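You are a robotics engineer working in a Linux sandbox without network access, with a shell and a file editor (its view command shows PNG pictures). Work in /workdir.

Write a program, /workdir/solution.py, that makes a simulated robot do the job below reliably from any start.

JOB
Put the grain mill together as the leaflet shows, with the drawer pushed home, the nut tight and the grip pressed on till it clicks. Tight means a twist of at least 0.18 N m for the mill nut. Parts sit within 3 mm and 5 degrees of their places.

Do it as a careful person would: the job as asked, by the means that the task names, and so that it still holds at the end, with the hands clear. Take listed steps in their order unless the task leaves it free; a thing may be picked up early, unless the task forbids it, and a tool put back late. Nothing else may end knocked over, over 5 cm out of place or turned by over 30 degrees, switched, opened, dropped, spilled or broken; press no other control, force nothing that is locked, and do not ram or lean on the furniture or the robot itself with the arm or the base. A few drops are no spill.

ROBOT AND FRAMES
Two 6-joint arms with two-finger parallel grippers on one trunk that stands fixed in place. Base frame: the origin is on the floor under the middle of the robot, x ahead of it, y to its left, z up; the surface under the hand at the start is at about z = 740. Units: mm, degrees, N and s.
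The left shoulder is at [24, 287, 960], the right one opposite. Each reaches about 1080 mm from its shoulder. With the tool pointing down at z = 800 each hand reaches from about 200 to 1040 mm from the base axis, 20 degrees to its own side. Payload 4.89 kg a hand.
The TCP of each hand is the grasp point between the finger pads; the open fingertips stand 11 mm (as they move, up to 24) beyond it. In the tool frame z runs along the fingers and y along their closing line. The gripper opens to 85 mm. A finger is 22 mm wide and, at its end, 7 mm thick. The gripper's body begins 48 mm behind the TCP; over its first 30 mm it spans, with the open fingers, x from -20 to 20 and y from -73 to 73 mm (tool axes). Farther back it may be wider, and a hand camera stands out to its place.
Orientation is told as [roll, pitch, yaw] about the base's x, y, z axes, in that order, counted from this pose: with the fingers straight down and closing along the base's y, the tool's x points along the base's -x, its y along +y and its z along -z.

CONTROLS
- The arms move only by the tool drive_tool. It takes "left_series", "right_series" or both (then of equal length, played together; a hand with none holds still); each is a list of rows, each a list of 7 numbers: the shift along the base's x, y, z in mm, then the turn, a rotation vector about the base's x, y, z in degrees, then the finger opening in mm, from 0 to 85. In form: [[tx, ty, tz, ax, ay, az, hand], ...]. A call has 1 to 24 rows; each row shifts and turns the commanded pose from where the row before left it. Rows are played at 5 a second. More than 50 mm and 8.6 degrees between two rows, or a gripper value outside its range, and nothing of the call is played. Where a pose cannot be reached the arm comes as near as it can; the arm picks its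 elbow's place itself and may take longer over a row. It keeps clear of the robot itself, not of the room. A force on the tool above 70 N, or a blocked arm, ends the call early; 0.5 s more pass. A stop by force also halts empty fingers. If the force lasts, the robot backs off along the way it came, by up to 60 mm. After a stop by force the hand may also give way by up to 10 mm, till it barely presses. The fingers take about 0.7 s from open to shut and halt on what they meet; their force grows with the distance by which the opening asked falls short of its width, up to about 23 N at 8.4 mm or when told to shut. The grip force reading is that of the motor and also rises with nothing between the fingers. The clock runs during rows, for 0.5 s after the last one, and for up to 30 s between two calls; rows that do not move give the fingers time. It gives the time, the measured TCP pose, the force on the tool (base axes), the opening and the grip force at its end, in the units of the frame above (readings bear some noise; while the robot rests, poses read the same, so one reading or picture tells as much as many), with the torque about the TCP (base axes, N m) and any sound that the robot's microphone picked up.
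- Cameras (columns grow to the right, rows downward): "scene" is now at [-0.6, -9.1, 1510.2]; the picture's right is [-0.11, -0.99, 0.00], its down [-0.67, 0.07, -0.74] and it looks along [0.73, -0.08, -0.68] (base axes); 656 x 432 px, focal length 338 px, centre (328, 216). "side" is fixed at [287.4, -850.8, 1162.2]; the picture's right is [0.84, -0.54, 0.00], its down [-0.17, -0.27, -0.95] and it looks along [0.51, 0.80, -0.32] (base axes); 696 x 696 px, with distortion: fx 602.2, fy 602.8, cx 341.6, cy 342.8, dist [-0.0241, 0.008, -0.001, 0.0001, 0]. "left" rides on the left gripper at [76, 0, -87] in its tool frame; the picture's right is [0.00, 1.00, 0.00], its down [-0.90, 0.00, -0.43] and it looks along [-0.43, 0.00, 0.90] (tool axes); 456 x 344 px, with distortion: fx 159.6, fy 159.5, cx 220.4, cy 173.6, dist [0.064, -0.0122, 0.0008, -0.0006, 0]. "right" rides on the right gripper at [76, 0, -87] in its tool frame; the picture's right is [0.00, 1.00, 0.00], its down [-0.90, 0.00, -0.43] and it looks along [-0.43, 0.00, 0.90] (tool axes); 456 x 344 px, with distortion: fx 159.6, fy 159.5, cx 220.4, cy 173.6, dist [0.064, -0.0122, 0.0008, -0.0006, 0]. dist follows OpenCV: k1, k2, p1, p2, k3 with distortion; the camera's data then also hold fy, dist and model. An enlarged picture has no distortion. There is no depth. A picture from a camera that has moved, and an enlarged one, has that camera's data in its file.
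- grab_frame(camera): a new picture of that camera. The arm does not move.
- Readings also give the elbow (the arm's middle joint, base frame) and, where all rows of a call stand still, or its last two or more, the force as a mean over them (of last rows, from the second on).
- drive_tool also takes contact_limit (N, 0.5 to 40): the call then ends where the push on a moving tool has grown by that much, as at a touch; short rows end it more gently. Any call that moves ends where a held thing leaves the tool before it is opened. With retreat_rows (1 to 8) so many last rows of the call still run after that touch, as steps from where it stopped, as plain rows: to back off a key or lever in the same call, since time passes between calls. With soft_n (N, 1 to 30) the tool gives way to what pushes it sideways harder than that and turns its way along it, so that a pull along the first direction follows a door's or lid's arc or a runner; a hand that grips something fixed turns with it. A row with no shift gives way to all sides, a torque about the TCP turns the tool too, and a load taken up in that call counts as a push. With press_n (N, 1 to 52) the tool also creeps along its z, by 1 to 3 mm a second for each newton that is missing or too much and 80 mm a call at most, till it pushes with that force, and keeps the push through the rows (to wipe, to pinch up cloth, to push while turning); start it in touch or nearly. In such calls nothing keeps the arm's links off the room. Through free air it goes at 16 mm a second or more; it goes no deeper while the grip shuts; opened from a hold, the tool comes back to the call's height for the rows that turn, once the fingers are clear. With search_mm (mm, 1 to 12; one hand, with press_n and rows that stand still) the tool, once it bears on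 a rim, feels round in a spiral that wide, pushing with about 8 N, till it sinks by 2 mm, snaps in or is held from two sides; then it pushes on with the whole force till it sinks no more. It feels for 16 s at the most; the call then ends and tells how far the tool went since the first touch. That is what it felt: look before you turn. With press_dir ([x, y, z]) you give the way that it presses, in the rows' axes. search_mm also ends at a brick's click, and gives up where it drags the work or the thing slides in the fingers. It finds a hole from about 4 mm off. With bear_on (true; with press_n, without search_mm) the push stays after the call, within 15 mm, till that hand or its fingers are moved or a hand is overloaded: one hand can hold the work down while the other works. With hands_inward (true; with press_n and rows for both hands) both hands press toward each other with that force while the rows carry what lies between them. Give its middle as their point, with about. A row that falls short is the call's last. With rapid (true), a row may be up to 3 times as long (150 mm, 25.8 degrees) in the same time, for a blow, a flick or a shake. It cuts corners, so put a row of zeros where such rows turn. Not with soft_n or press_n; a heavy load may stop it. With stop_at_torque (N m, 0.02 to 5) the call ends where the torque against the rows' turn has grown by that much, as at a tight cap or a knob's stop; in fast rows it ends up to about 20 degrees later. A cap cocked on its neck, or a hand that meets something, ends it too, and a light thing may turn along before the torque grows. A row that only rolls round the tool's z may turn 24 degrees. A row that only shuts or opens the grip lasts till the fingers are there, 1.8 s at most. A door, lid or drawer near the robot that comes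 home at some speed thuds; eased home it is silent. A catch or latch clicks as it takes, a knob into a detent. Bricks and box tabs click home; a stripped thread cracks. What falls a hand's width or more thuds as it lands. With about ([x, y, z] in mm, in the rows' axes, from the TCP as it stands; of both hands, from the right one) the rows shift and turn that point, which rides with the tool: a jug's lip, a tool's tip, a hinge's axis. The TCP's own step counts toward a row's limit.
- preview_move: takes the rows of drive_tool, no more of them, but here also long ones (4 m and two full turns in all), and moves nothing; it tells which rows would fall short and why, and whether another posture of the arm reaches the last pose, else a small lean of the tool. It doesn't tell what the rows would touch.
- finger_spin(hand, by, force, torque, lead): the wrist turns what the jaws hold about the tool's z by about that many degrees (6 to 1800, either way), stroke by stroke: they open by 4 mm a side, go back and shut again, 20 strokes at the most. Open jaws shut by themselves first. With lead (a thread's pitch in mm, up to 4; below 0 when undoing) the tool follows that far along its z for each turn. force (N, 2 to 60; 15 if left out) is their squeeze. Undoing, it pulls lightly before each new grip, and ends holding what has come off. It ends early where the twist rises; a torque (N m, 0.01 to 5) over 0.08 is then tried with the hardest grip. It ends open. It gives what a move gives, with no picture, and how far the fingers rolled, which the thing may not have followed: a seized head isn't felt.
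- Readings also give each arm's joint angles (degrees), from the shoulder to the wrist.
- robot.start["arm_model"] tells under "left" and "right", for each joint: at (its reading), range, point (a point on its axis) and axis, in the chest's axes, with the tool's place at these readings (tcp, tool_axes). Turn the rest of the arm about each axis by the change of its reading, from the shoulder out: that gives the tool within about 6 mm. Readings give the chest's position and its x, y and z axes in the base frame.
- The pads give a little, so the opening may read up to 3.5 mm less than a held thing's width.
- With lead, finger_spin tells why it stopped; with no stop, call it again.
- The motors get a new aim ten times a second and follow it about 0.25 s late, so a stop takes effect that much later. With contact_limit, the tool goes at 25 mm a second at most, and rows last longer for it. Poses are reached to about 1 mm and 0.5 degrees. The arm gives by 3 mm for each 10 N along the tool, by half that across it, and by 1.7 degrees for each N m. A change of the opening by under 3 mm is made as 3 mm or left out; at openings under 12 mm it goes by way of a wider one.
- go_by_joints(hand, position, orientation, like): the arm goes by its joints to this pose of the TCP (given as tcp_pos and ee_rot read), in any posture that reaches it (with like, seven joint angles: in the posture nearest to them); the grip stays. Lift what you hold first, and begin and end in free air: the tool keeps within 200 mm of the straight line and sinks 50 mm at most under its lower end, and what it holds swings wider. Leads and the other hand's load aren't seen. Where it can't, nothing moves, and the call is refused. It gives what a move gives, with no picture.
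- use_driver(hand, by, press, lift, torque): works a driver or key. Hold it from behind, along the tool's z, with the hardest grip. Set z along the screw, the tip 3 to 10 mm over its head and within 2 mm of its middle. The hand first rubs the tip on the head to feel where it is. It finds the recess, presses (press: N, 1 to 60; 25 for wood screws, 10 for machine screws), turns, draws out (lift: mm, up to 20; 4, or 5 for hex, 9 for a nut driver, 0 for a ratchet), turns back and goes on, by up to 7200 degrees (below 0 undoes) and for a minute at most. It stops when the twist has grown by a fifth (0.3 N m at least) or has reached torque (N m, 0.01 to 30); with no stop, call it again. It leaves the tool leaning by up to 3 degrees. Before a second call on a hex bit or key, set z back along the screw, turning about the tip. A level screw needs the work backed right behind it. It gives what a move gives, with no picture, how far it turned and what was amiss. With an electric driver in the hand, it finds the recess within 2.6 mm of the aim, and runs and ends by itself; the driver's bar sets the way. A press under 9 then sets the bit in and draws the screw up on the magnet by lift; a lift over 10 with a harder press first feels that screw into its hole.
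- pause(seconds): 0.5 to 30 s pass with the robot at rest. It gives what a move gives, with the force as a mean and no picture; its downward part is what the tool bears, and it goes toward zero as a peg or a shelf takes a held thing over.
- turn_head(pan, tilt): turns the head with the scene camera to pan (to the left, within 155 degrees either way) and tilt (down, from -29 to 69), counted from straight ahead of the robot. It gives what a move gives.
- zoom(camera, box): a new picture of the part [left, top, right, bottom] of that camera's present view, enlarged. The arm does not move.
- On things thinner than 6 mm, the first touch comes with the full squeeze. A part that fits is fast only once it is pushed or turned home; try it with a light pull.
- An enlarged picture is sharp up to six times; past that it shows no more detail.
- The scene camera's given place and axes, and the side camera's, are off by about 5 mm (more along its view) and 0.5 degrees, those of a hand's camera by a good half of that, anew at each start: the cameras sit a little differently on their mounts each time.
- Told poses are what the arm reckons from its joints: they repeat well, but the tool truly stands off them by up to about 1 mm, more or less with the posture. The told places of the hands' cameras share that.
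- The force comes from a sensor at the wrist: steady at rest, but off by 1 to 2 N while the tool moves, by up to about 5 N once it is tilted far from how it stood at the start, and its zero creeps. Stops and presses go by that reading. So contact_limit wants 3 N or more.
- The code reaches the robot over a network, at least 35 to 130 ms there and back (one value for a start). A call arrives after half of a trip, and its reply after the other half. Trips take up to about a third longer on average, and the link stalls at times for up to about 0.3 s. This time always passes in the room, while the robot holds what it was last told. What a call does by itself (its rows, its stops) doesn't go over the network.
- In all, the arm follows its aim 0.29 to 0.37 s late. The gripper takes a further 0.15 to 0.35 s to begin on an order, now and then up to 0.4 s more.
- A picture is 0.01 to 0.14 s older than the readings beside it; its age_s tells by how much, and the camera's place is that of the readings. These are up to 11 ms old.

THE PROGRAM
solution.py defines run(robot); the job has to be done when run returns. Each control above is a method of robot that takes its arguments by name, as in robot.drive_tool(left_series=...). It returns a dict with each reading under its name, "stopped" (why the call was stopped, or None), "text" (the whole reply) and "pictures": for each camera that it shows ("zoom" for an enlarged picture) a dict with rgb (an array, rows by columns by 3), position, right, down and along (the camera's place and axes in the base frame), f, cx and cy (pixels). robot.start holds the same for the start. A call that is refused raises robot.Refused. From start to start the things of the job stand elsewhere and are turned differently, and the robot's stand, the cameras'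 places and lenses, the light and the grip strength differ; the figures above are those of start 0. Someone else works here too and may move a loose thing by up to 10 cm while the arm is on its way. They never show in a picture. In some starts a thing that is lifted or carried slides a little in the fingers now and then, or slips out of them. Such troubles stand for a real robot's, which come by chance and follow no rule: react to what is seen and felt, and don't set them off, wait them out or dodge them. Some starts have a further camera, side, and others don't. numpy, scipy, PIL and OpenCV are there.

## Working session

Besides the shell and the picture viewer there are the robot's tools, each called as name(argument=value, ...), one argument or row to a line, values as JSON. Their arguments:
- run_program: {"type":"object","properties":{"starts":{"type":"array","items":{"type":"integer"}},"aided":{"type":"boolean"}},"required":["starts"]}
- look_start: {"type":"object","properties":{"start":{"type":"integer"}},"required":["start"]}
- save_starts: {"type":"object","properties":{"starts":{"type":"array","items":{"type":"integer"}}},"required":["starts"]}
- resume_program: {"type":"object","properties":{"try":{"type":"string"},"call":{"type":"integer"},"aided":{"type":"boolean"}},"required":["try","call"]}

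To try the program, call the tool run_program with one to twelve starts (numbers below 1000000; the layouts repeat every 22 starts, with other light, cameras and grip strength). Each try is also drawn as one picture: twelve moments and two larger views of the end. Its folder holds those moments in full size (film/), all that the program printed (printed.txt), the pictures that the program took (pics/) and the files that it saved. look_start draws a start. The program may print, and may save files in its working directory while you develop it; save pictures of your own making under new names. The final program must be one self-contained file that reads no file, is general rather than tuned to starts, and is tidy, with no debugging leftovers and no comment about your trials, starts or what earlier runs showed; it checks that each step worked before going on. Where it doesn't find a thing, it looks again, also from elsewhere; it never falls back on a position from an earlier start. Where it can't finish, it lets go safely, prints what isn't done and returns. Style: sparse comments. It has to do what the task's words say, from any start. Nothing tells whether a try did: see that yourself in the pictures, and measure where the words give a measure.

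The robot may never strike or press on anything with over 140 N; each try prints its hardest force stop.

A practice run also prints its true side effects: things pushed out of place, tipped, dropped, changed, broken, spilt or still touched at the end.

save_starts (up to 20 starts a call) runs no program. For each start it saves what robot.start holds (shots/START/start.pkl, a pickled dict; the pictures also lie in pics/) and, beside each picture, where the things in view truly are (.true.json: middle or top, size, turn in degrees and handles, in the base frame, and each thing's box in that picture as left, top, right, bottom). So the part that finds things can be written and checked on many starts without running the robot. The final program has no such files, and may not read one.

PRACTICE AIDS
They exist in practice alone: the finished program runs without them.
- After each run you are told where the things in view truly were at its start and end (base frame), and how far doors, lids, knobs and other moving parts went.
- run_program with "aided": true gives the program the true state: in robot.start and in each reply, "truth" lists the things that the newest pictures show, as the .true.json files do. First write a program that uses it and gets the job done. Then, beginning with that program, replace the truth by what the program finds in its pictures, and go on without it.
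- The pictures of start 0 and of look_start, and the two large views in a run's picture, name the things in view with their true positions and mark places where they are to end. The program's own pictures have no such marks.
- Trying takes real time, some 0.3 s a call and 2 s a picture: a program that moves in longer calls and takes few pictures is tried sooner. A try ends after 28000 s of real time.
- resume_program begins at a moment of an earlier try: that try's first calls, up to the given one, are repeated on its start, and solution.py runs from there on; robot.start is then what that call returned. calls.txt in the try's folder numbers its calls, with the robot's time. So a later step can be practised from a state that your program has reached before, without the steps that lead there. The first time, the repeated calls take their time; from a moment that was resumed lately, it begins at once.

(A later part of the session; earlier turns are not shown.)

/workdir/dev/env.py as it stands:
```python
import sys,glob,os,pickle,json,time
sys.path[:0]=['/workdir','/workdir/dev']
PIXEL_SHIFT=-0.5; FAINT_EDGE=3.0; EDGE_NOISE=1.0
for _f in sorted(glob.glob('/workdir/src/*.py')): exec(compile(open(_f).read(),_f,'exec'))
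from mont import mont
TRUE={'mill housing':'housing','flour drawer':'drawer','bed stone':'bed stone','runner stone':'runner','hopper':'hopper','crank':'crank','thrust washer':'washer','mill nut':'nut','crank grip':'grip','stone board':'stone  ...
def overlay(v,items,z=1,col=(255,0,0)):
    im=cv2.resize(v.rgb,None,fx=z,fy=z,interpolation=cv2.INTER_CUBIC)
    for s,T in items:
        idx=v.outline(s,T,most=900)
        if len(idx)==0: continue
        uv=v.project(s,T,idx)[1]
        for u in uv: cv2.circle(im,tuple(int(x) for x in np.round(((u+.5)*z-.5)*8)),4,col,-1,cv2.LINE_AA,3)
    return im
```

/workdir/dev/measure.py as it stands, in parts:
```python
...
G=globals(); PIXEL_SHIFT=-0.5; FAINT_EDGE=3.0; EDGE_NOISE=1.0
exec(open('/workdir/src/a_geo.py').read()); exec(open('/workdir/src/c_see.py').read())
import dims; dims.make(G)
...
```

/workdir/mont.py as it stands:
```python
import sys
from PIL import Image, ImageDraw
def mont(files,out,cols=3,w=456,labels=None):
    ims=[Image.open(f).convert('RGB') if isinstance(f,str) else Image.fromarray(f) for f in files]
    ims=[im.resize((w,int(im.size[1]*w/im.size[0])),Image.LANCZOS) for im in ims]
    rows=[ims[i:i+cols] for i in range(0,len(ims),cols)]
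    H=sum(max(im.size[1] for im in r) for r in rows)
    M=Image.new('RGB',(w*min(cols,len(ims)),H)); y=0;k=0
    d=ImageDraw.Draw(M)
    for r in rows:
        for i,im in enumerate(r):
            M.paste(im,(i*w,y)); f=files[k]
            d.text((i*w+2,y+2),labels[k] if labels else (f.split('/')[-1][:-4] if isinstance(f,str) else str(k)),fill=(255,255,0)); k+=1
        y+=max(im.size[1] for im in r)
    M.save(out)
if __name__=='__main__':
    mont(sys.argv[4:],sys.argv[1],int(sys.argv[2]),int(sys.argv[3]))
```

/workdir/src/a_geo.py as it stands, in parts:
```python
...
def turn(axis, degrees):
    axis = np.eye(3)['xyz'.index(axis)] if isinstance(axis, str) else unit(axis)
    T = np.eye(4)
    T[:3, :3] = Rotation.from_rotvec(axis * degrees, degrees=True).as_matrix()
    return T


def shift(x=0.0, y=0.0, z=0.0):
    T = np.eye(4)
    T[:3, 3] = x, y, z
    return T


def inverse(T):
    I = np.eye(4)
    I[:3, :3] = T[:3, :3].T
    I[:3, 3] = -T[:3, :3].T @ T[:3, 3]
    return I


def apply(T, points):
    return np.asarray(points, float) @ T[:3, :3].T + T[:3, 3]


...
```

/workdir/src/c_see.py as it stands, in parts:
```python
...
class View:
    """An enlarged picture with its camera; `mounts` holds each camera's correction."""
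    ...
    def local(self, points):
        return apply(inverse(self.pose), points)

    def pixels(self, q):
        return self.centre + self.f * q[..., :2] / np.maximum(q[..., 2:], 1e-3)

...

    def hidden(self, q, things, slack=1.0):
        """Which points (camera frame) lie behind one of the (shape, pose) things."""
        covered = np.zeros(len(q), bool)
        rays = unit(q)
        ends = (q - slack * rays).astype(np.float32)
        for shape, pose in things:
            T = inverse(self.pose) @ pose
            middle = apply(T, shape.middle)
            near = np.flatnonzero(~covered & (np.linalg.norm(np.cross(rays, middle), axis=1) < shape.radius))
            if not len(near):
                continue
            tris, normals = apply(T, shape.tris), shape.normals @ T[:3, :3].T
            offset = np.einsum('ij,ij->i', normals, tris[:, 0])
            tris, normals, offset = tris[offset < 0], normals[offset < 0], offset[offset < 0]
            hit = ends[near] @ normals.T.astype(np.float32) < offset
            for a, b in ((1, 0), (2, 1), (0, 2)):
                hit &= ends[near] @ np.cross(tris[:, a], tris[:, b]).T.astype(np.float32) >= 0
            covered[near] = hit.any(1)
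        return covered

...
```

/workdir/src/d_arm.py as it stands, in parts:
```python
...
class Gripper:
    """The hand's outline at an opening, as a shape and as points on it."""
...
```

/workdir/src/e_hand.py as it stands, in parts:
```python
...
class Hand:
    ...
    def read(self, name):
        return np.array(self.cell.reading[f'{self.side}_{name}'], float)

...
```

run_program(
  starts=[0,1,2,3,4,5,6,7,8,9,10],
  aided=true,
)

```text
start 0: the program ran to its end; ended at 25 s after 29 calls; force stops 0; side effects: none; picture: runs/006_start0/film.png
truly, at the start (base frame, mm): mill housing middle [833.0, -61.0, 841.0], turned -92.0 degrees; bed stone middle [682.0, 168.0, 758.0], turned 96.0 degrees; runner stone middle [703.0, 250.0, 790.0], turned -82.0 degrees; hopper middle [836.0, 285.0, 795.0], turned 40.0 degrees; crank middle [890.0, -283.0, 771.0], turned -90.0 degrees; thrust washer middle [805.0, -380.0, 758.0], turned -90.0 degrees; flour drawer middle [727.0, -252.0, 774.0], turned 91.0 degrees; crank grip middle [962.0, -406.0, 753.0], turned -11.0 degrees; mill nut middle [665.0, -374.0, 749.0], turned 105.0 degrees; stone board middle [786.0, 201.0, 744.0], turned -82.0 degrees
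truly, at the end (base frame, mm): mill housing middle [833.0, -61.0, 841.0], turned -92.0 degrees; bed stone middle [682.0, 168.0, 758.0], turned 96.0 degrees; runner stone middle [703.0, 250.0, 790.0], turned -82.0 degrees; hopper middle [836.0, 285.0, 795.0], turned 40.0 degrees; crank middle [890.0, -283.0, 771.0], turned -90.0 degrees; thrust washer middle [805.0, -380.0, 758.0], turned -90.0 degrees; flour drawer middle [727.0, -252.0, 774.0], turned 91.0 degrees; crank grip middle [962.0, -406.0, 753.0], turned -11.0 degrees; mill nut middle [665.0, -374.0, 749.0], turned 105.0 degrees
truly, parts that move: light switch rocker turns from -7 (shut) to 7 (open) degrees: -7 at the start, -7 to -7 on the way, -7 at the end
[-0.1  0.3 -0.4]
[0.7 0.  0.3]
[0.  0.2 0.1]
[ 0.2 -0.1  0.4]
{'name': 'mill leaflet', 'centre': [1071.0, -84.0, 873.0], 'size': [420.0, 193.0, 265.0], 'yaw': -95.0, 'tilt': 0, 'foot_top_z': [740.0, 1005.0]}

start 1: the program ran to its end; ended at 25 s after 29 calls; force stops 0; side effects: none; picture: runs/006_start1/film.png
truly, at the start (base frame, mm): mill housing middle [825.0, 35.0, 841.0], turned -83.0 degrees; bed stone middle [666.0, 217.0, 758.0], turned -115.0 degrees; runner stone middle [713.0, 345.0, 790.0], turned -92.0 degrees; hopper middle [814.0, 225.0, 795.0], turned -6.0 degrees; crank middle [933.0, -292.0, 763.0], turned 167.0 degrees; thrust washer middle [817.0, -282.0, 758.0], turned -93.0 degrees; flour drawer middle [700.0, -171.0, 774.0], turned -1.0 degrees; crank grip middle [836.0, -129.0, 761.0], turned 30.0 degrees; mill nut middle [653.0, -272.0, 748.0], turned 2.0 degrees; stone board middle [786.0, 283.0, 744.0], turned -92.0 degrees; crank board middle [820.0, -212.0, 748.0], turned -93.0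 degrees
truly, at the end (base frame, mm): mill housing middle [825.0, 35.0, 841.0], turned -83.0 degrees; bed stone middle [666.0, 217.0, 758.0], turned -115.0 degrees; runner stone middle [713.0, 345.0, 790.0], turned -92.0 degrees; hopper middle [814.0, 225.0, 795.0], turned -6.0 degrees; crank middle [933.0, -292.0, 763.0], turned 167.0 degrees; thrust washer middle [817.0, -282.0, 758.0], turned -93.0 degrees; flour drawer middle [700.0, -171.0, 774.0], turned -1.0 degrees; crank grip middle [836.0, -129.0, 761.0], turned 30.0 degrees; mill nut middle [653.0, -272.0, 748.0], turned 2.0 degrees
[-0.1  0.6  0.1]
[-0.3 -0.5 -0.1]
[-0.6  1.2 -0.9]
[ 0.4 -0.5  0.7]
{'name': 'mill leaflet', 'centre': [1077.0, 86.0, 873.0], 'size': [420.0, 193.0, 265.0], 'yaw': -92.0, 'tilt': 0, 'foot_top_z': [740.0, 1005.0]}

start 2: the program ran to its end; ended at 23 s after 29 calls; force stops 0; side effects: none; picture: runs/006_start2/film.png
truly, at the start (base frame, mm): mill housing middle [798.0, 135.0, 841.0], turned 87.0 degrees; bed stone middle [726.0, 350.0, 758.0], turned -155.0 degrees; runner stone middle [780.0, 430.0, 790.0], turned -90.0 degrees; hopper middle [919.0, 372.0, 795.0], turned -112.0 degrees; crank middle [922.0, -77.0, 771.0], turned -90.0 degrees; thrust washer middle [837.0, -174.0, 758.0], turned -90.0 degrees; flour drawer middle [770.0, -48.0, 774.0], turned 156.0 degrees; crank grip middle [976.0, -301.0, 753.0], turned -141.0 degrees; mill nut middle [719.0, -174.0, 756.0], turned -74.0 degrees; stone board middle [855.0, 370.0, 744.0], turned -90.0 degrees; crank board middle [837.0, -104.0, 748.0], turned -90.0 degrees
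truly, at the end (base frame, mm): mill housing middle [798.0, 135.0, 841.0], turned 87.0 degrees; bed stone middle [726.0, 350.0, 758.0], turned -155.0 degrees; runner stone middle [780.0, 430.0, 790.0], turned -90.0 degrees; hopper middle [919.0, 372.0, 795.0], turned -112.0 degrees; crank middle [922.0, -77.0, 771.0], turned -90.0 degrees; thrust washer middle [837.0, -174.0, 758.0], turned -90.0 degrees; flour drawer middle [770.0, -48.0, 774.0], turned 156.0 degrees; crank grip middle [976.0, -301.0, 753.0], turned -141.0 degrees; mill nut middle [719.0, -174.0, 756.0], turned -74.0 degrees
[-0.2 -0.4 -0.3]
[-0.4 -0.4  0.1]
[-0.1  0.  -0.4]
[0.1 0.1 0.5]
{'name': 'mill leaflet', 'centre': [1114.0, 98.0, 873.0], 'size': [420.0, 193.0, 265.0], 'yaw': -87.0, 'tilt': 0, 'foot_top_z': [740.0, 1005.0]}

start 3: the program ran to its end; ended at 24 s after 29 calls; force stops 0; side effects: none; picture: runs/006_start3/film.png
truly, at the start (base frame, mm): mill housing middle [885.0, -72.0, 841.0], turned 80.0 degrees; bed stone middle [794.0, 154.0, 758.0], turned 11.0 degrees; runner stone middle [826.0, 235.0, 790.0], turned -79.0 degrees; hopper middle [954.0, 250.0, 795.0], turned 31.0 degrees; crank middle [990.0, -283.0, 771.0], turned -90.0 degrees; thrust washer middle [905.0, -380.0, 758.0], turned -90.0 degrees; flour drawer middle [785.0, -251.0, 774.0], turned 84.0 degrees; crank grip middle [890.0, -205.0, 761.0], turned -178.0 degrees; mill nut middle [799.0, -385.0, 756.0], turned -36.0 degrees; crank board middle [905.0, -310.0, 748.0], turned -90.0 degrees
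truly, at the end (base frame, mm): mill housing middle [885.0, -72.0, 841.0], turned 80.0 degrees; bed stone middle [794.0, 154.0, 758.0], turned 11.0 degrees; runner stone middle [826.0, 235.0, 790.0], turned -79.0 degrees; hopper middle [954.0, 250.0, 795.0], turned 31.0 degrees; crank middle [990.0, -283.0, 771.0], turned -90.0 degrees; thrust washer middle [905.0, -380.0, 758.0], turned -90.0 degrees; flour drawer middle [785.0, -251.0, 774.0], turned 84.0 degrees; crank grip middle [890.0, -205.0, 761.0], turned -178.0 degrees; mill nut middle [799.0, -385.0, 756.0], turned -36.0 degrees
[ 0.2 -0.6  0.3]
[ 0.1 -0.1 -0.2]
[-0.2 -0.1  0.2]
[ 0.1 -0.3 -1. ]
{'name': 'mill leaflet', 'centre': [1171.0, -194.0, 873.0], 'size': [420.0, 193.0, 265.0], 'yaw': -93.0, 'tilt': 0, 'foot_top_z': [740.0, 1005.0]}

start 4: the program ran to its end; ended at 27 s after 29 calls; force stops 0; side effects: none; picture: runs/006_start4/film.png
truly, at the start (base frame, mm): mill housing middle [864.0, -2.0, 841.0], turned -89.0 degrees; bed stone middle [717.0, 183.0, 758.0], turned 161.0 degrees; runner stone middle [768.0, 313.0, 790.0], turned -96.0 degrees; hopper middle [912.0, 223.0, 795.0], turned -11.0 degrees; crank middle [940.0, -233.0, 771.0], turned -90.0 degrees; thrust washer middle [855.0, -330.0, 758.0], turned -90.0 degrees; flour drawer middle [825.0, -207.0, 774.0], turned -128.0 degrees; crank grip middle [978.0, -365.0, 761.0], turned -76.0 degrees; mill nut middle [737.0, -334.0, 756.0], turned 15.0 degrees; crank board middle [855.0, -260.0, 748.0], turned -90.0 degrees
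truly, at the end (base frame, mm): mill housing middle [864.0, -2.0, 841.0], turned -89.0 degrees; bed stone middle [717.0, 183.0, 758.0], turned 161.0 degrees; runner stone middle [768.0, 313.0, 790.0], turned -96.0 degrees; hopper middle [912.0, 223.0, 795.0], turned -11.0 degrees; crank middle [940.0, -233.0, 771.0], turned -90.0 degrees; thrust washer middle [855.0, -330.0, 758.0], turned -90.0 degrees; flour drawer middle [825.0, -207.0, 774.0], turned -128.0 degrees; crank grip middle [978.0, -365.0, 761.0], turned -76.0 degrees; mill nut middle [737.0, -334.0, 756.0], turned 15.0 degrees
[0.2 0.7 0.1]
[ 0.2 -0.1  0.5]
[ 0.1  0.  -0.5]
[0.5 0.2 1.3]
{'name': 'mill leaflet', 'centre': [1127.0, -53.0, 873.0], 'size': [420.0, 193.0, 265.0], 'yaw': -90.0, 'tilt': 0, 'foot_top_z': [740.0, 1005.0]}

start 5: the program ran to its end; ended at 25 s after 29 calls; force stops 0; side effects: none; picture: runs/006_start5/film.png
truly, at the start (base frame, mm): mill housing middle [884.0, -20.0, 841.0], turned -90.0 degrees; bed stone middle [829.0, 125.0, 758.0], turned -148.0 degrees; runner stone middle [780.0, 287.0, 790.0], turned -90.0 degrees; hopper middle [939.0, 296.0, 795.0], turned 65.0 degrees; crank middle [944.0, -216.0, 771.0], turned -91.0 degrees; thrust washer middle [847.0, -324.0, 758.0], turned -95.0 degrees; flour drawer middle [746.0, -209.0, 774.0], turned 20.0 degrees; crank grip middle [914.0, -365.0, 761.0], turned -128.0 degrees; mill nut middle [772.0, -318.0, 756.0], turned -95.0 degrees; crank board middle [853.0, -255.0, 748.0], turned -95.0 degrees; stone board middle [855.0, 227.0, 744.0], turned -90.0 degrees
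truly, at the end (base frame, mm): mill housing middle [884.0, -20.0, 841.0], turned -90.0 degrees; bed stone middle [829.0, 125.0, 758.0], turned -148.0 degrees; runner stone middle [780.0, 287.0, 790.0], turned -90.0 degrees; hopper middle [939.0, 296.0, 795.0], turned 65.0 degrees; crank middle [944.0, -216.0, 771.0], turned -91.0 degrees; thrust washer middle [847.0, -324.0, 758.0], turned -95.0 degrees; flour drawer middle [746.0, -209.0, 774.0], turned 20.0 degrees; crank grip middle [914.0, -365.0, 761.0], turned -128.0 degrees; mill nut middle [772.0, -318.0, 756.0], turned -95.0 degrees
[ 0.4  0.  -0.3]
[ 0.2 -0.1 -0.2]
[0.  0.  0.2]
[0.7 0.4 0.2]
None

start 6: the program ran to its end; ended at 24 s after 29 calls; force stops 0; side effects: none; picture: runs/006_start6/film.png
truly, at the start (base frame, mm): mill housing middle [848.0, -37.0, 841.0], turned -88.0 degrees; bed stone middle [717.0, 117.0, 758.0], turned -9.0 degrees; runner stone middle [762.0, 282.0, 790.0], turned -88.0 degrees; hopper middle [899.0, 241.0, 795.0], turned 93.0 degrees; crank middle [929.0, -228.0, 771.0], turned 95.0 degrees; thrust washer middle [855.0, -330.0, 758.0], turned -90.0 degrees; flour drawer middle [803.0, -215.0, 774.0], turned -90.0 degrees; crank grip middle [926.0, -450.0, 753.0], turned 17.0 degrees; mill nut middle [741.0, -305.0, 756.0], turned 102.0 degrees; crank board middle [855.0, -260.0, 748.0], turned -90.0 degrees; stone board middle [839.0, 225.0, 744.0], turned -88.0 degrees
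truly, at the end (base frame, mm): mill housing middle [848.0, -37.0, 841.0], turned -88.0 degrees; bed stone middle [717.0, 117.0, 758.0], turned -9.0 degrees; runner stone middle [762.0, 282.0, 790.0], turned -88.0 degrees; hopper middle [899.0, 241.0, 795.0], turned 93.0 degrees; crank middle [929.0, -228.0, 771.0], turned 95.0 degrees; thrust washer middle [855.0, -330.0, 758.0], turned -90.0 degrees; flour drawer middle [803.0, -215.0, 774.0], turned -90.0 degrees; crank grip middle [926.0, -450.0, 753.0], turned 17.0 degrees; mill nut middle [741.0, -305.0, 756.0], turned 102.0 degrees
[-0.1  0.   0.6]
[-0.2  0.2 -0.6]
[-0.6  0.3 -0.6]
[-0.6  0.7  0.3]
None

start 7: the program ran to its end; ended at 25 s after 29 calls; force stops 0; side effects: none; picture: runs/006_start7/film.png
truly, at the start (base frame, mm): mill housing middle [795.0, 75.0, 841.0], turned -93.0 degrees; bed stone middle [793.0, 221.0, 758.0], turned -106.0 degrees; runner stone middle [726.0, 383.0, 790.0], turned -90.0 degrees; hopper middle [864.0, 353.0, 795.0], turned -49.0 degrees; crank middle [890.0, -133.0, 771.0], turned -90.0 degrees; thrust washer middle [805.0, -230.0, 758.0], turned -90.0 degrees; flour drawer middle [722.0, -117.0, 774.0], turned 11.0 degrees; crank grip middle [816.0, -64.0, 761.0], turned 130.0 degrees; mill nut middle [654.0, -233.0, 748.0], turned -35.0 degrees; crank board middle [805.0, -160.0, 748.0], turned -90.0 degrees; stone board middle [800.0, 323.0, 744.0], turned -90.0 degrees
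truly, at the end (base frame, mm): mill housing middle [795.0, 75.0, 841.0], turned -93.0 degrees; bed stone middle [793.0, 221.0, 758.0], turned -106.0 degrees; runner stone middle [726.0, 383.0, 790.0], turned -90.0 degrees; hopper middle [864.0, 353.0, 795.0], turned -49.0 degrees; crank middle [890.0, -133.0, 771.0], turned -90.0 degrees; thrust washer middle [805.0, -230.0, 758.0], turned -90.0 degrees; flour drawer middle [722.0, -117.0, 774.0], turned 11.0 degrees; crank grip middle [816.0, -64.0, 761.0], turned 130.0 degrees; mill nut middle [654.0, -233.0, 748.0], turned -35.0 degrees
[-0.2  0.2  0.3]
[ 0.  -0.1 -0.2]
[ 0.   0.  -0.7]
[-0.2  0.   0.3]
{'name': 'mill leaflet', 'centre': [1061.0, 166.0, 873.0], 'size': [420.0, 193.0, 265.0], 'yaw': -88.0, 'tilt': 0, 'foot_top_z': [740.0, 1005.0]}

start 8: the program ran to its end; ended at 23 s after 29 calls; force stops 0; side effects: none; picture: runs/006_start8/film.png
truly, at the start (base frame, mm): mill housing middle [861.0, -8.0, 841.0], turned -94.0 degrees; bed stone middle [776.0, 218.0, 758.0], turned -99.0 degrees; runner stone middle [761.0, 303.0, 790.0], turned -78.0 degrees; hopper middle [941.0, 277.0, 795.0], turned -102.0 degrees; crank middle [923.0, -241.0, 771.0], turned 102.0 degrees; thrust washer middle [855.0, -330.0, 758.0], turned -90.0 degrees; flour drawer middle [725.0, -219.0, 774.0], turned -165.0 degrees; crank grip middle [882.0, -450.0, 753.0], turned 69.0 degrees; mill nut middle [826.0, -281.0, 756.0], turned 71.0 degrees; crank board middle [855.0, -260.0, 748.0], turned -90.0 degrees; stone board middle [847.0, 260.0, 744.0], turned -78.0 degrees
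truly, at the end (base frame, mm): mill housing middle [861.0, -8.0, 841.0], turned -94.0 degrees; bed stone middle [776.0, 218.0, 758.0], turned -99.0 degrees; runner stone middle [761.0, 303.0, 790.0], turned -78.0 degrees; hopper middle [941.0, 277.0, 795.0], turned -102.0 degrees; crank middle [923.0, -241.0, 771.0], turned 102.0 degrees; thrust washer middle [855.0, -330.0, 758.0], turned -90.0 degrees; flour drawer middle [725.0, -219.0, 774.0], turned -165.0 degrees; crank grip middle [882.0, -450.0, 753.0], turned 69.0 degrees; mill nut middle [826.0, -281.0, 756.0], turned 71.0 degrees
[ 0.5 -0.5  0.3]
[-0.5  0.1  0.2]
[-0.2  0.7 -0.7]
[-0.1  0.   0.2]
{'name': 'mill leaflet', 'centre': [1119.0, -19.0, 873.0], 'size': [420.0, 193.0, 265.0], 'yaw': -91.0, 'tilt': 0, 'foot_top_z': [740.0, 1005.0]}

start 9: the program ran to its end; ended at 26 s after 29 calls; force stops 0; side effects: none; picture: runs/006_start9/film.png
truly, at the start (base frame, mm): mill housing middle [770.0, -21.0, 841.0], turned -78.0 degrees; bed stone middle [825.0, 134.0, 758.0], turned 161.0 degrees; runner stone middle [649.0, 295.0, 790.0], turned -94.0 degrees; hopper middle [821.0, 283.0, 795.0], turned -87.0 degrees; crank middle [840.0, -233.0, 771.0], turned -90.0 degrees; thrust washer middle [755.0, -330.0, 758.0], turned -90.0 degrees; flour drawer middle [682.0, -222.0, 774.0], turned -45.0 degrees; crank grip middle [930.0, -408.0, 753.0], turned 159.0 degrees; mill nut middle [680.0, -330.0, 756.0], turned -90.0 degrees; crank board middle [755.0, -260.0, 748.0], turned -90.0 degrees; stone board middle [720.0, 230.0, 744.0], turned -94.0 degrees
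truly, at the end (base frame, mm): mill housing middle [770.0, -21.0, 841.0], turned -78.0 degrees; bed stone middle [825.0, 134.0, 758.0], turned 161.0 degrees; runner stone middle [649.0, 295.0, 790.0], turned -94.0 degrees; hopper middle [821.0, 283.0, 795.0], turned -87.0 degrees; crank middle [840.0, -233.0, 771.0], turned -90.0 degrees; thrust washer middle [755.0, -330.0, 758.0], turned -90.0 degrees; flour drawer middle [682.0, -222.0, 774.0], turned -45.0 degrees; crank grip middle [930.0, -408.0, 753.0], turned 159.0 degrees; mill nut middle [680.0, -330.0, 756.0], turned -90.0 degrees
truly, parts that move: light switch rocker turns from -7 (shut) to 7 (open) degrees: -7 at the start, -7 to -7 on the way, -7 at the end
[-0.3 -0.3 -0.2]
[-0.2 -0.1  0.8]
[-0.4 -0.1  0.3]
[ 0.1 -0.1  1.2]
{'name': 'mill leaflet', 'centre': [1022.0, 11.0, 873.0], 'size': [420.0, 193.0, 265.0], 'yaw': -90.0, 'tilt': 0, 'foot_top_z': [740.0, 1005.0]}

start 10: the program ran to its end; ended at 24 s after 29 calls; force stops 0; side effects: none; picture: runs/006_start10/film.png
truly, at the start (base frame, mm): mill housing middle [790.0, 22.0, 841.0], turned 95.0 degrees; bed stone middle [747.0, 252.0, 758.0], turned -177.0 degrees; runner stone middle [738.0, 330.0, 790.0], turned -83.0 degrees; hopper middle [895.0, 279.0, 795.0], turned 99.0 degrees; crank middle [955.0, -188.0, 770.0], turned 118.0 degrees; thrust washer middle [855.0, -280.0, 758.0], turned -90.0 degrees; flour drawer middle [803.0, -165.0, 774.0], turned -90.0 degrees; crank grip middle [951.0, -315.0, 761.0], turned -20.0 degrees; mill nut middle [776.0, -268.0, 756.0], turned 12.0 degrees; stone board middle [819.0, 280.0, 744.0], turned -83.0 degrees; crank board middle [855.0, -210.0, 748.0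], turned -90.0 degrees
truly, at the end (base frame, mm): mill housing middle [790.0, 22.0, 841.0], turned 95.0 degrees; bed stone middle [747.0, 252.0, 758.0], turned -177.0 degrees; runner stone middle [738.0, 330.0, 790.0], turned -83.0 degrees; hopper middle [895.0, 279.0, 795.0], turned 99.0 degrees; crank middle [955.0, -188.0, 770.0], turned 118.0 degrees; thrust washer middle [855.0, -280.0, 758.0], turned -90.0 degrees; flour drawer middle [803.0, -165.0, 774.0], turned -90.0 degrees; crank grip middle [951.0, -315.0, 761.0], turned -20.0 degrees; mill nut middle [776.0, -268.0, 756.0], turned 12.0 degrees
[-0.4  0.1 -0.3]
[ 0.1 -0.5  1.2]
[-0.4  0.2 -0.2]
[-0.4  0.9  0.1]
{'name': 'mill leaflet', 'centre': [1126.0, -32.0, 873.0], 'size': [420.0, 193.0, 265.0], 'yaw': -88.0, 'tilt': 0, 'foot_top_z': [740.0, 1005.0]}
```

```bash
cd /workdir
python3 - <<'EOF'
import pickle
from mont import mont
ims=[];lab=[]
for s,ii in ((1,(0,2,3,6,7,10,11,14,15)),(10,(6,7,10,11,14,15)),(8,(2,3,10,11,14))):
    S=pickle.load(open(f'runs/006_start{s}/survey.pkl','rb'))
    for i in ii: ims.append(S['views'][i]['pic']['rgb']); lab.append(f'{s}/{i}')
mont(ims,'pics/m.png',4,342,lab)
EOF
```

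```text
(no output)
```

View /workdir/pics/m.png

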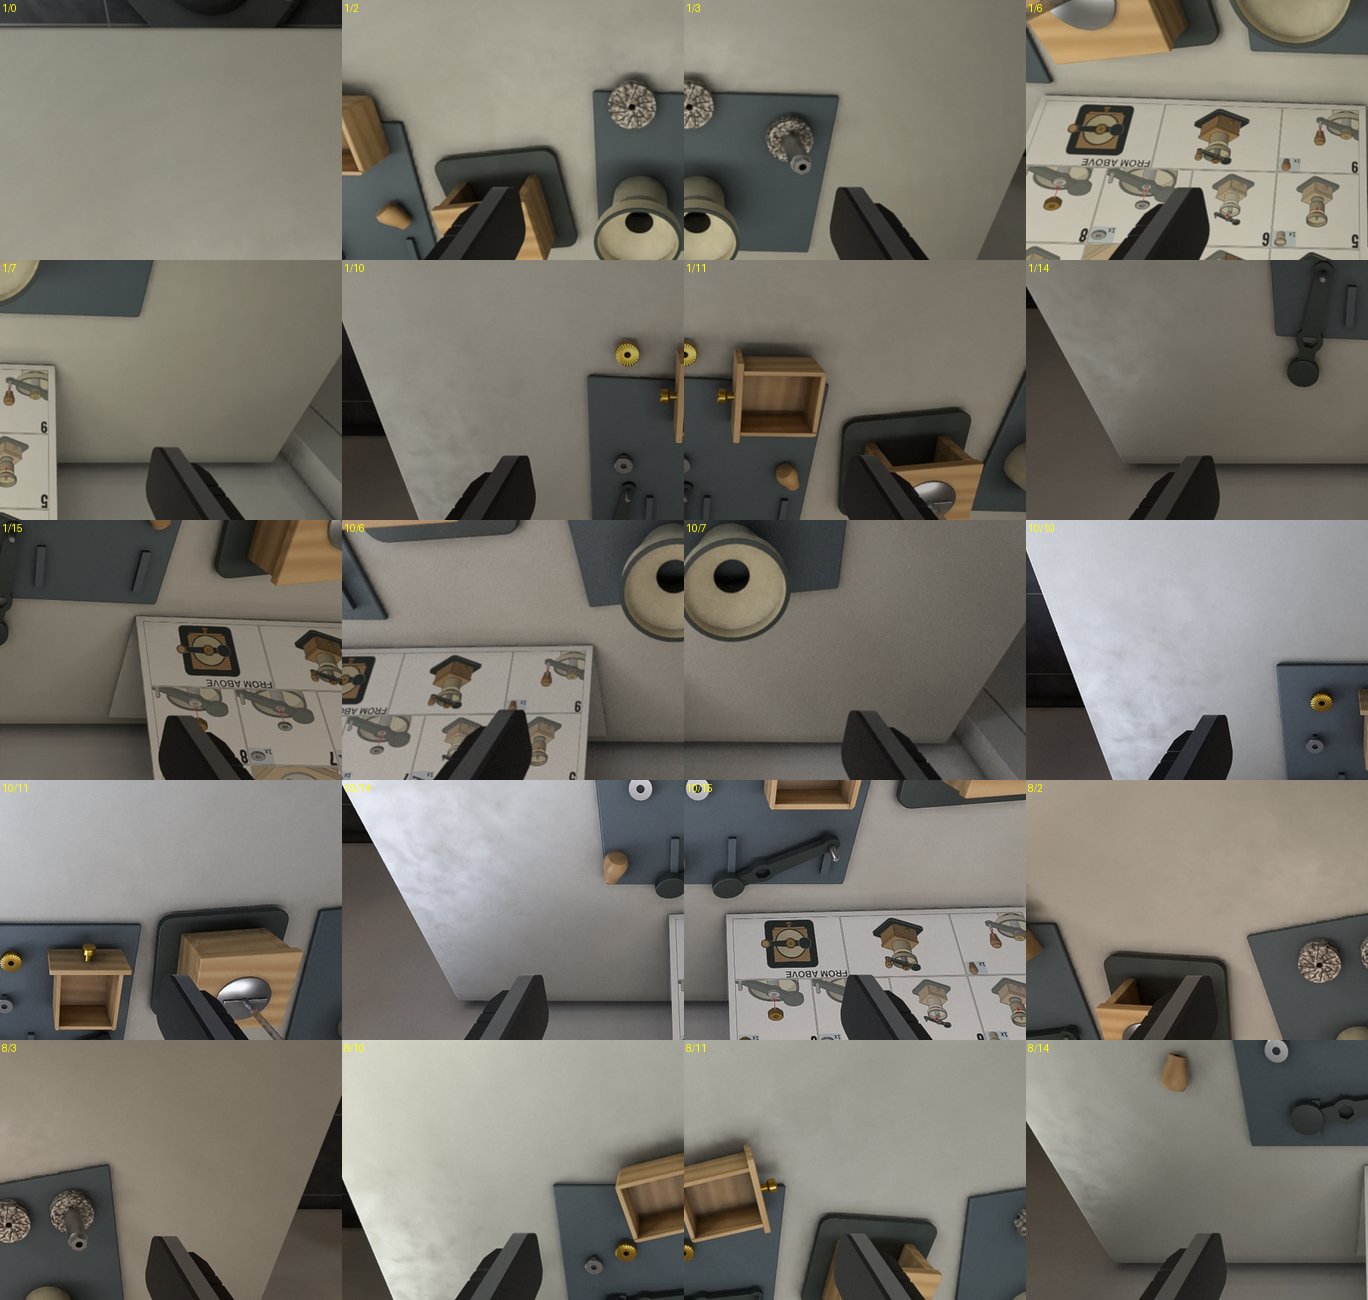

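```bash
cd /workdir; cat > src/c2_find.py <<'EOF'
class Overview(View):
    """Pictures from one place, joined as if taken straight down, with maps of edges and of each paint."""

    def __init__(self, views, scale=1.0, extent=520.0):
        eye = views[0].pose[:3, 3]
        frame = shift(*eye) @ turn('x', 180)
        f = (eye[2] - TABLE) / scale
        maps, corners = [], []
        for v in views:
            lens = np.array([[v.f, 0, v.centre[0]], [0, v.f, v.centre[1]], [0, 0, 1]])
            maps.append(lens @ v.pose[:3, :3].T @ frame[:3, :3])
            rays = np.array([(x, y, 1) for x in (0, v.width) for y in (0, v.height)]) @ np.linalg.inv(maps[-1]).T
            corners.append(np.clip(f * rays[:, :2] / np.maximum(rays[:, 2:], 0.05), -extent / scale, extent / scale))
        low, size = np.vstack(corners).min(0), np.ceil(np.ptp(np.vstack(corners), axis=0)).astype(int) + 1
        to_ray = np.array([[1 / f, 0, low[0] / f], [0, 1 / f, low[1] / f], [0, 0, 1]])
        total, weight = np.zeros((size[1], size[0], 3), np.float32), np.full((size[1], size[0]), 1e-6, np.float32)
        for v, M in zip(views, maps):
            share = np.minimum(cv2.distanceTransform(v.clear_pixels(), cv2.DIST_L2, 3), 30)
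            rgb = cv2.GaussianBlur(v.rgb.astype(np.float32), (0, 0), max(0.3, 0.35 * v.f / f))
            share, rgb = (cv2.warpPerspective(im, M @ to_ray, tuple(size), flags=cv2.INTER_LINEAR | cv2.WARP_INVERSE_MAP)
                          for im in (share, rgb))
            total, weight = total + rgb * share[..., None], weight + share
        self.valid = cv2.erode((weight > 0.5).astype(np.uint8), np.ones((7, 7), np.uint8)) > 0
        picture = dict(rgb=(total / weight[..., None]).astype(np.uint8), f=f, cx=-low[0] - PIXEL_SHIFT,
                       cy=-low[1] - PIXEL_SHIFT, position=eye, right=frame[:3, 0], down=frame[:3, 1], along=frame[:3, 2])
        super().__init__(picture, 'down', {'down': np.eye(4)})
        self.scale = scale

    def within(self, uv, margin=3):
        return super().within(uv, margin) & self.valid[self.index(uv)]
EOF
python3 - <<'EOF'
s=open('/workdir/src/c_see.py').read()
s=s.replace('''    def hidden(self''','''    def index(self, uv):
        ij = (uv + 0.5).astype(np.int32)
        return np.clip(ij[..., 1], 0, self.height - 1), np.clip(ij[..., 0], 0, self.width - 1)

    def silhouette(self, things, grow=0):
        mask = np.zeros((self.height, self.width), np.uint8)
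        for shape, pose in things:
            q = self.local(apply(pose, shape.tris))
            for corners in self.pixels(q[(q[..., 2] > 5).all(1)]):
                cv2.fillConvexPoly(mask, np.round(np.clip(corners, -9000, 9000)).astype(np.int32), 1)
        return cv2.dilate(mask, np.ones((2 * grow + 1,) * 2, np.uint8)) > 0

    def clear_pixels(self):
        clear = ~self.silhouette(self.blockers, 8)
        clear[[0, -1]] = clear[:, [0, -1]] = False
        return clear.astype(np.uint8)

    def hidden(self''')
open('/workdir/src/c_see.py','w').write(s)
EOF
cat > dev/sv.py <<'EOF'
exec(open('/workdir/dev/env.py').read())
def load(run,s):
    S=pickle.load(open(f'/workdir/runs/{run}_start{s}/survey.pkl','rb')); m={'left':np.eye(4),'right':np.eye(4)}
    V=[View(l['pic'],l['hand'],m,[(Gripper.at(l['w']).shape,l['pose'])]) for l in S['views']]
    return S,V
def true_pose(t):
    n=TRUE[t['name']]; s=SHAPES[n]
    return shift(*t['centre'])@turn('z',t['yaw'])@shift(*-s.middle)
EOF
cat > dev/t_col.py <<'EOF'
exec(open('/workdir/dev/sv.py').read())
import collections
stats=collections.defaultdict(list); ims=[]
for s in range(11):
    S,V=load('006',s); O=[Overview(V[i:i+4]) for i in range(0,16,4)]
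    things={TRUE[k]:(SHAPES[TRUE[k]],true_pose(t)) for k,t in S['truth'].items() if k in TRUE and TRUE[k] not in('leaflet','grip')}
    for o in O:
        lg=np.log(cv2.GaussianBlur(o.rgb.astype(np.float32),(0,0),1.0)+4)
        lum=lg.mean(2); ok=o.valid&(lum>np.percentile(lum[o.valid],45))
        ref=np.median(lg[ok],0); d=lg-ref
        sd=np.sqrt(np.maximum(cv2.GaussianBlur(lum**2,(0,0),3)-cv2.GaussianBlur(lum,(0,0),3)**2,0))
        F=np.dstack([d[...,0]-d[...,2],d[...,1]-(d[...,0]+d[...,2])/2,d.mean(2),sd])
        for n,(sh,T) in things.items():
            q=o.local(apply(T,sh.skin)); nr=sh.normals[sh.skin_face]@T[:3,:3].T
            k=(nr[:,2]>.5)&o.within(o.pixels(q)); idx=np.flatnonzero(k)
            if len(idx)<20: continue
            idx=idx[~o.hidden(q[idx],list(things.values()))]
            for p in set(sh.paint[sh.skin_face[idx]]):
                j=idx[sh.paint[sh.skin_face[idx]]==p]
                if len(j)>15: stats[(str(p),n)].append(np.median(F[o.index(o.pixels(q[j]))],0))
    if s in(1,10): ims+= [np.rot90(o.rgb).copy() for o in O]
for k in sorted(stats):
    a=np.array(stats[k]); print(k,len(a),' | '.join('%.2f %.2f %.2f'%tuple(np.percentile(a[:,i],[2,50,98])) for i in range(4)))
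mont(ims[:1]+ims[3:4]+ims[5:8:2],'/workdir/pics/m.png',2,680)
EOF
time python3 dev/t_col.py
cat > dev/t_misc.py <<'EOF'
exec(open('/workdir/dev/env.py').read())
L=pickle.load(open('/workdir/runs/004_start0/log.pkl','rb')); stt,m=pickle.load(open('/workdir/dev/meas2.pkl','rb'))
def ortho(v,T,half,res,z):
    g=np.mgrid[half[1]:-half[1]:-res,-half[0]:half[0]:res]; P=np.stack([g[1],g[0],0*g[0]+z],-1)
    return cv2.remap(v.rgb,v.pixels(v.local(apply(T,P))).astype(np.float32),None,cv2.INTER_LINEAR)
a=ortho(View(L[26]['pic'],'left',m),stt['bed stone'][0],(30,30),.1,20)
for k in range(0,600,50): a[k,::4]=a[::4,k]=(255,0,0)
B=shift(805,-310,740)@turn('z',-90)
b=ortho(View(L[18]['pic'],'right',m),B@shift(-30,85),(90,45),.25,16)
for k in range(0,720,40): b[::4,k]=(255,0,0)
for k in range(20,360,40): b[k,::4]=(255,0,0)
c=ortho(View(L[13]['pic'],'right',m),B@shift(70,0),(30,22),.1,16)
for k in range(0,600,50): c[::4,k]=(255,0,0)
for k in range(20,440,50): c[k,::4]=(255,0,0)
pic=json.load(open('/workdir/runs/002_start0/pics/009_zoom.json')); pic['rgb']=cv2.imread('/workdir/runs/002_start0/pics/009_zoom.png')[...,::-1].copy()
v=View(pic,'side',m); Lf=shift(1071,-84,740)@turn('z',-95)
for name,uv,x in (('top right',(669,125),210),('top left',(175,35),-210),('bottom right',(393,656),210),('base back',(660,592),210)):
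    T=inverse(Lf)@v.pose; d=T[:3,:3]@np.r_[(np.array(uv)-v.centre)/v.f,1]; print(name,(T[:3,3]+d*(x-T[0,3])/d[0]).round(1))
mont([a,b,c],'/workdir/pics/m1.png',2,600)
EOF
python3 dev/t_misc.py
```

```text
Traceback (most recent call last):
  File "/workdir/dev/t_col.py", line 1, in <module>
    exec(open('/workdir/dev/sv.py').read())
    ~~~~^^^^^^^^^^^^^^^^^^^^^^^^^^^^^^^^^^^
  File "<string>", line 1, in <module>
  File "<string>", line 4, in <module>
  File "/workdir/src/c2_find.py", line 1, in <module>
    class Overview(View):
                   ^^^^
NameError: name 'View' is not defined

real	0m0.555s
user	0m0.635s
sys	0m0.060s
Traceback (most recent call last):
  File "/workdir/dev/t_misc.py", line 1, in <module>
    exec(open('/workdir/dev/env.py').read())
    ~~~~^^^^^^^^^^^^^^^^^^^^^^^^^^^^^^^^^^^^
  File "<string>", line 4, in <module>
  File "/workdir/src/c2_find.py", line 1, in <module>
    class Overview(View):
                   ^^^^
NameError: name 'View' is not defined
```

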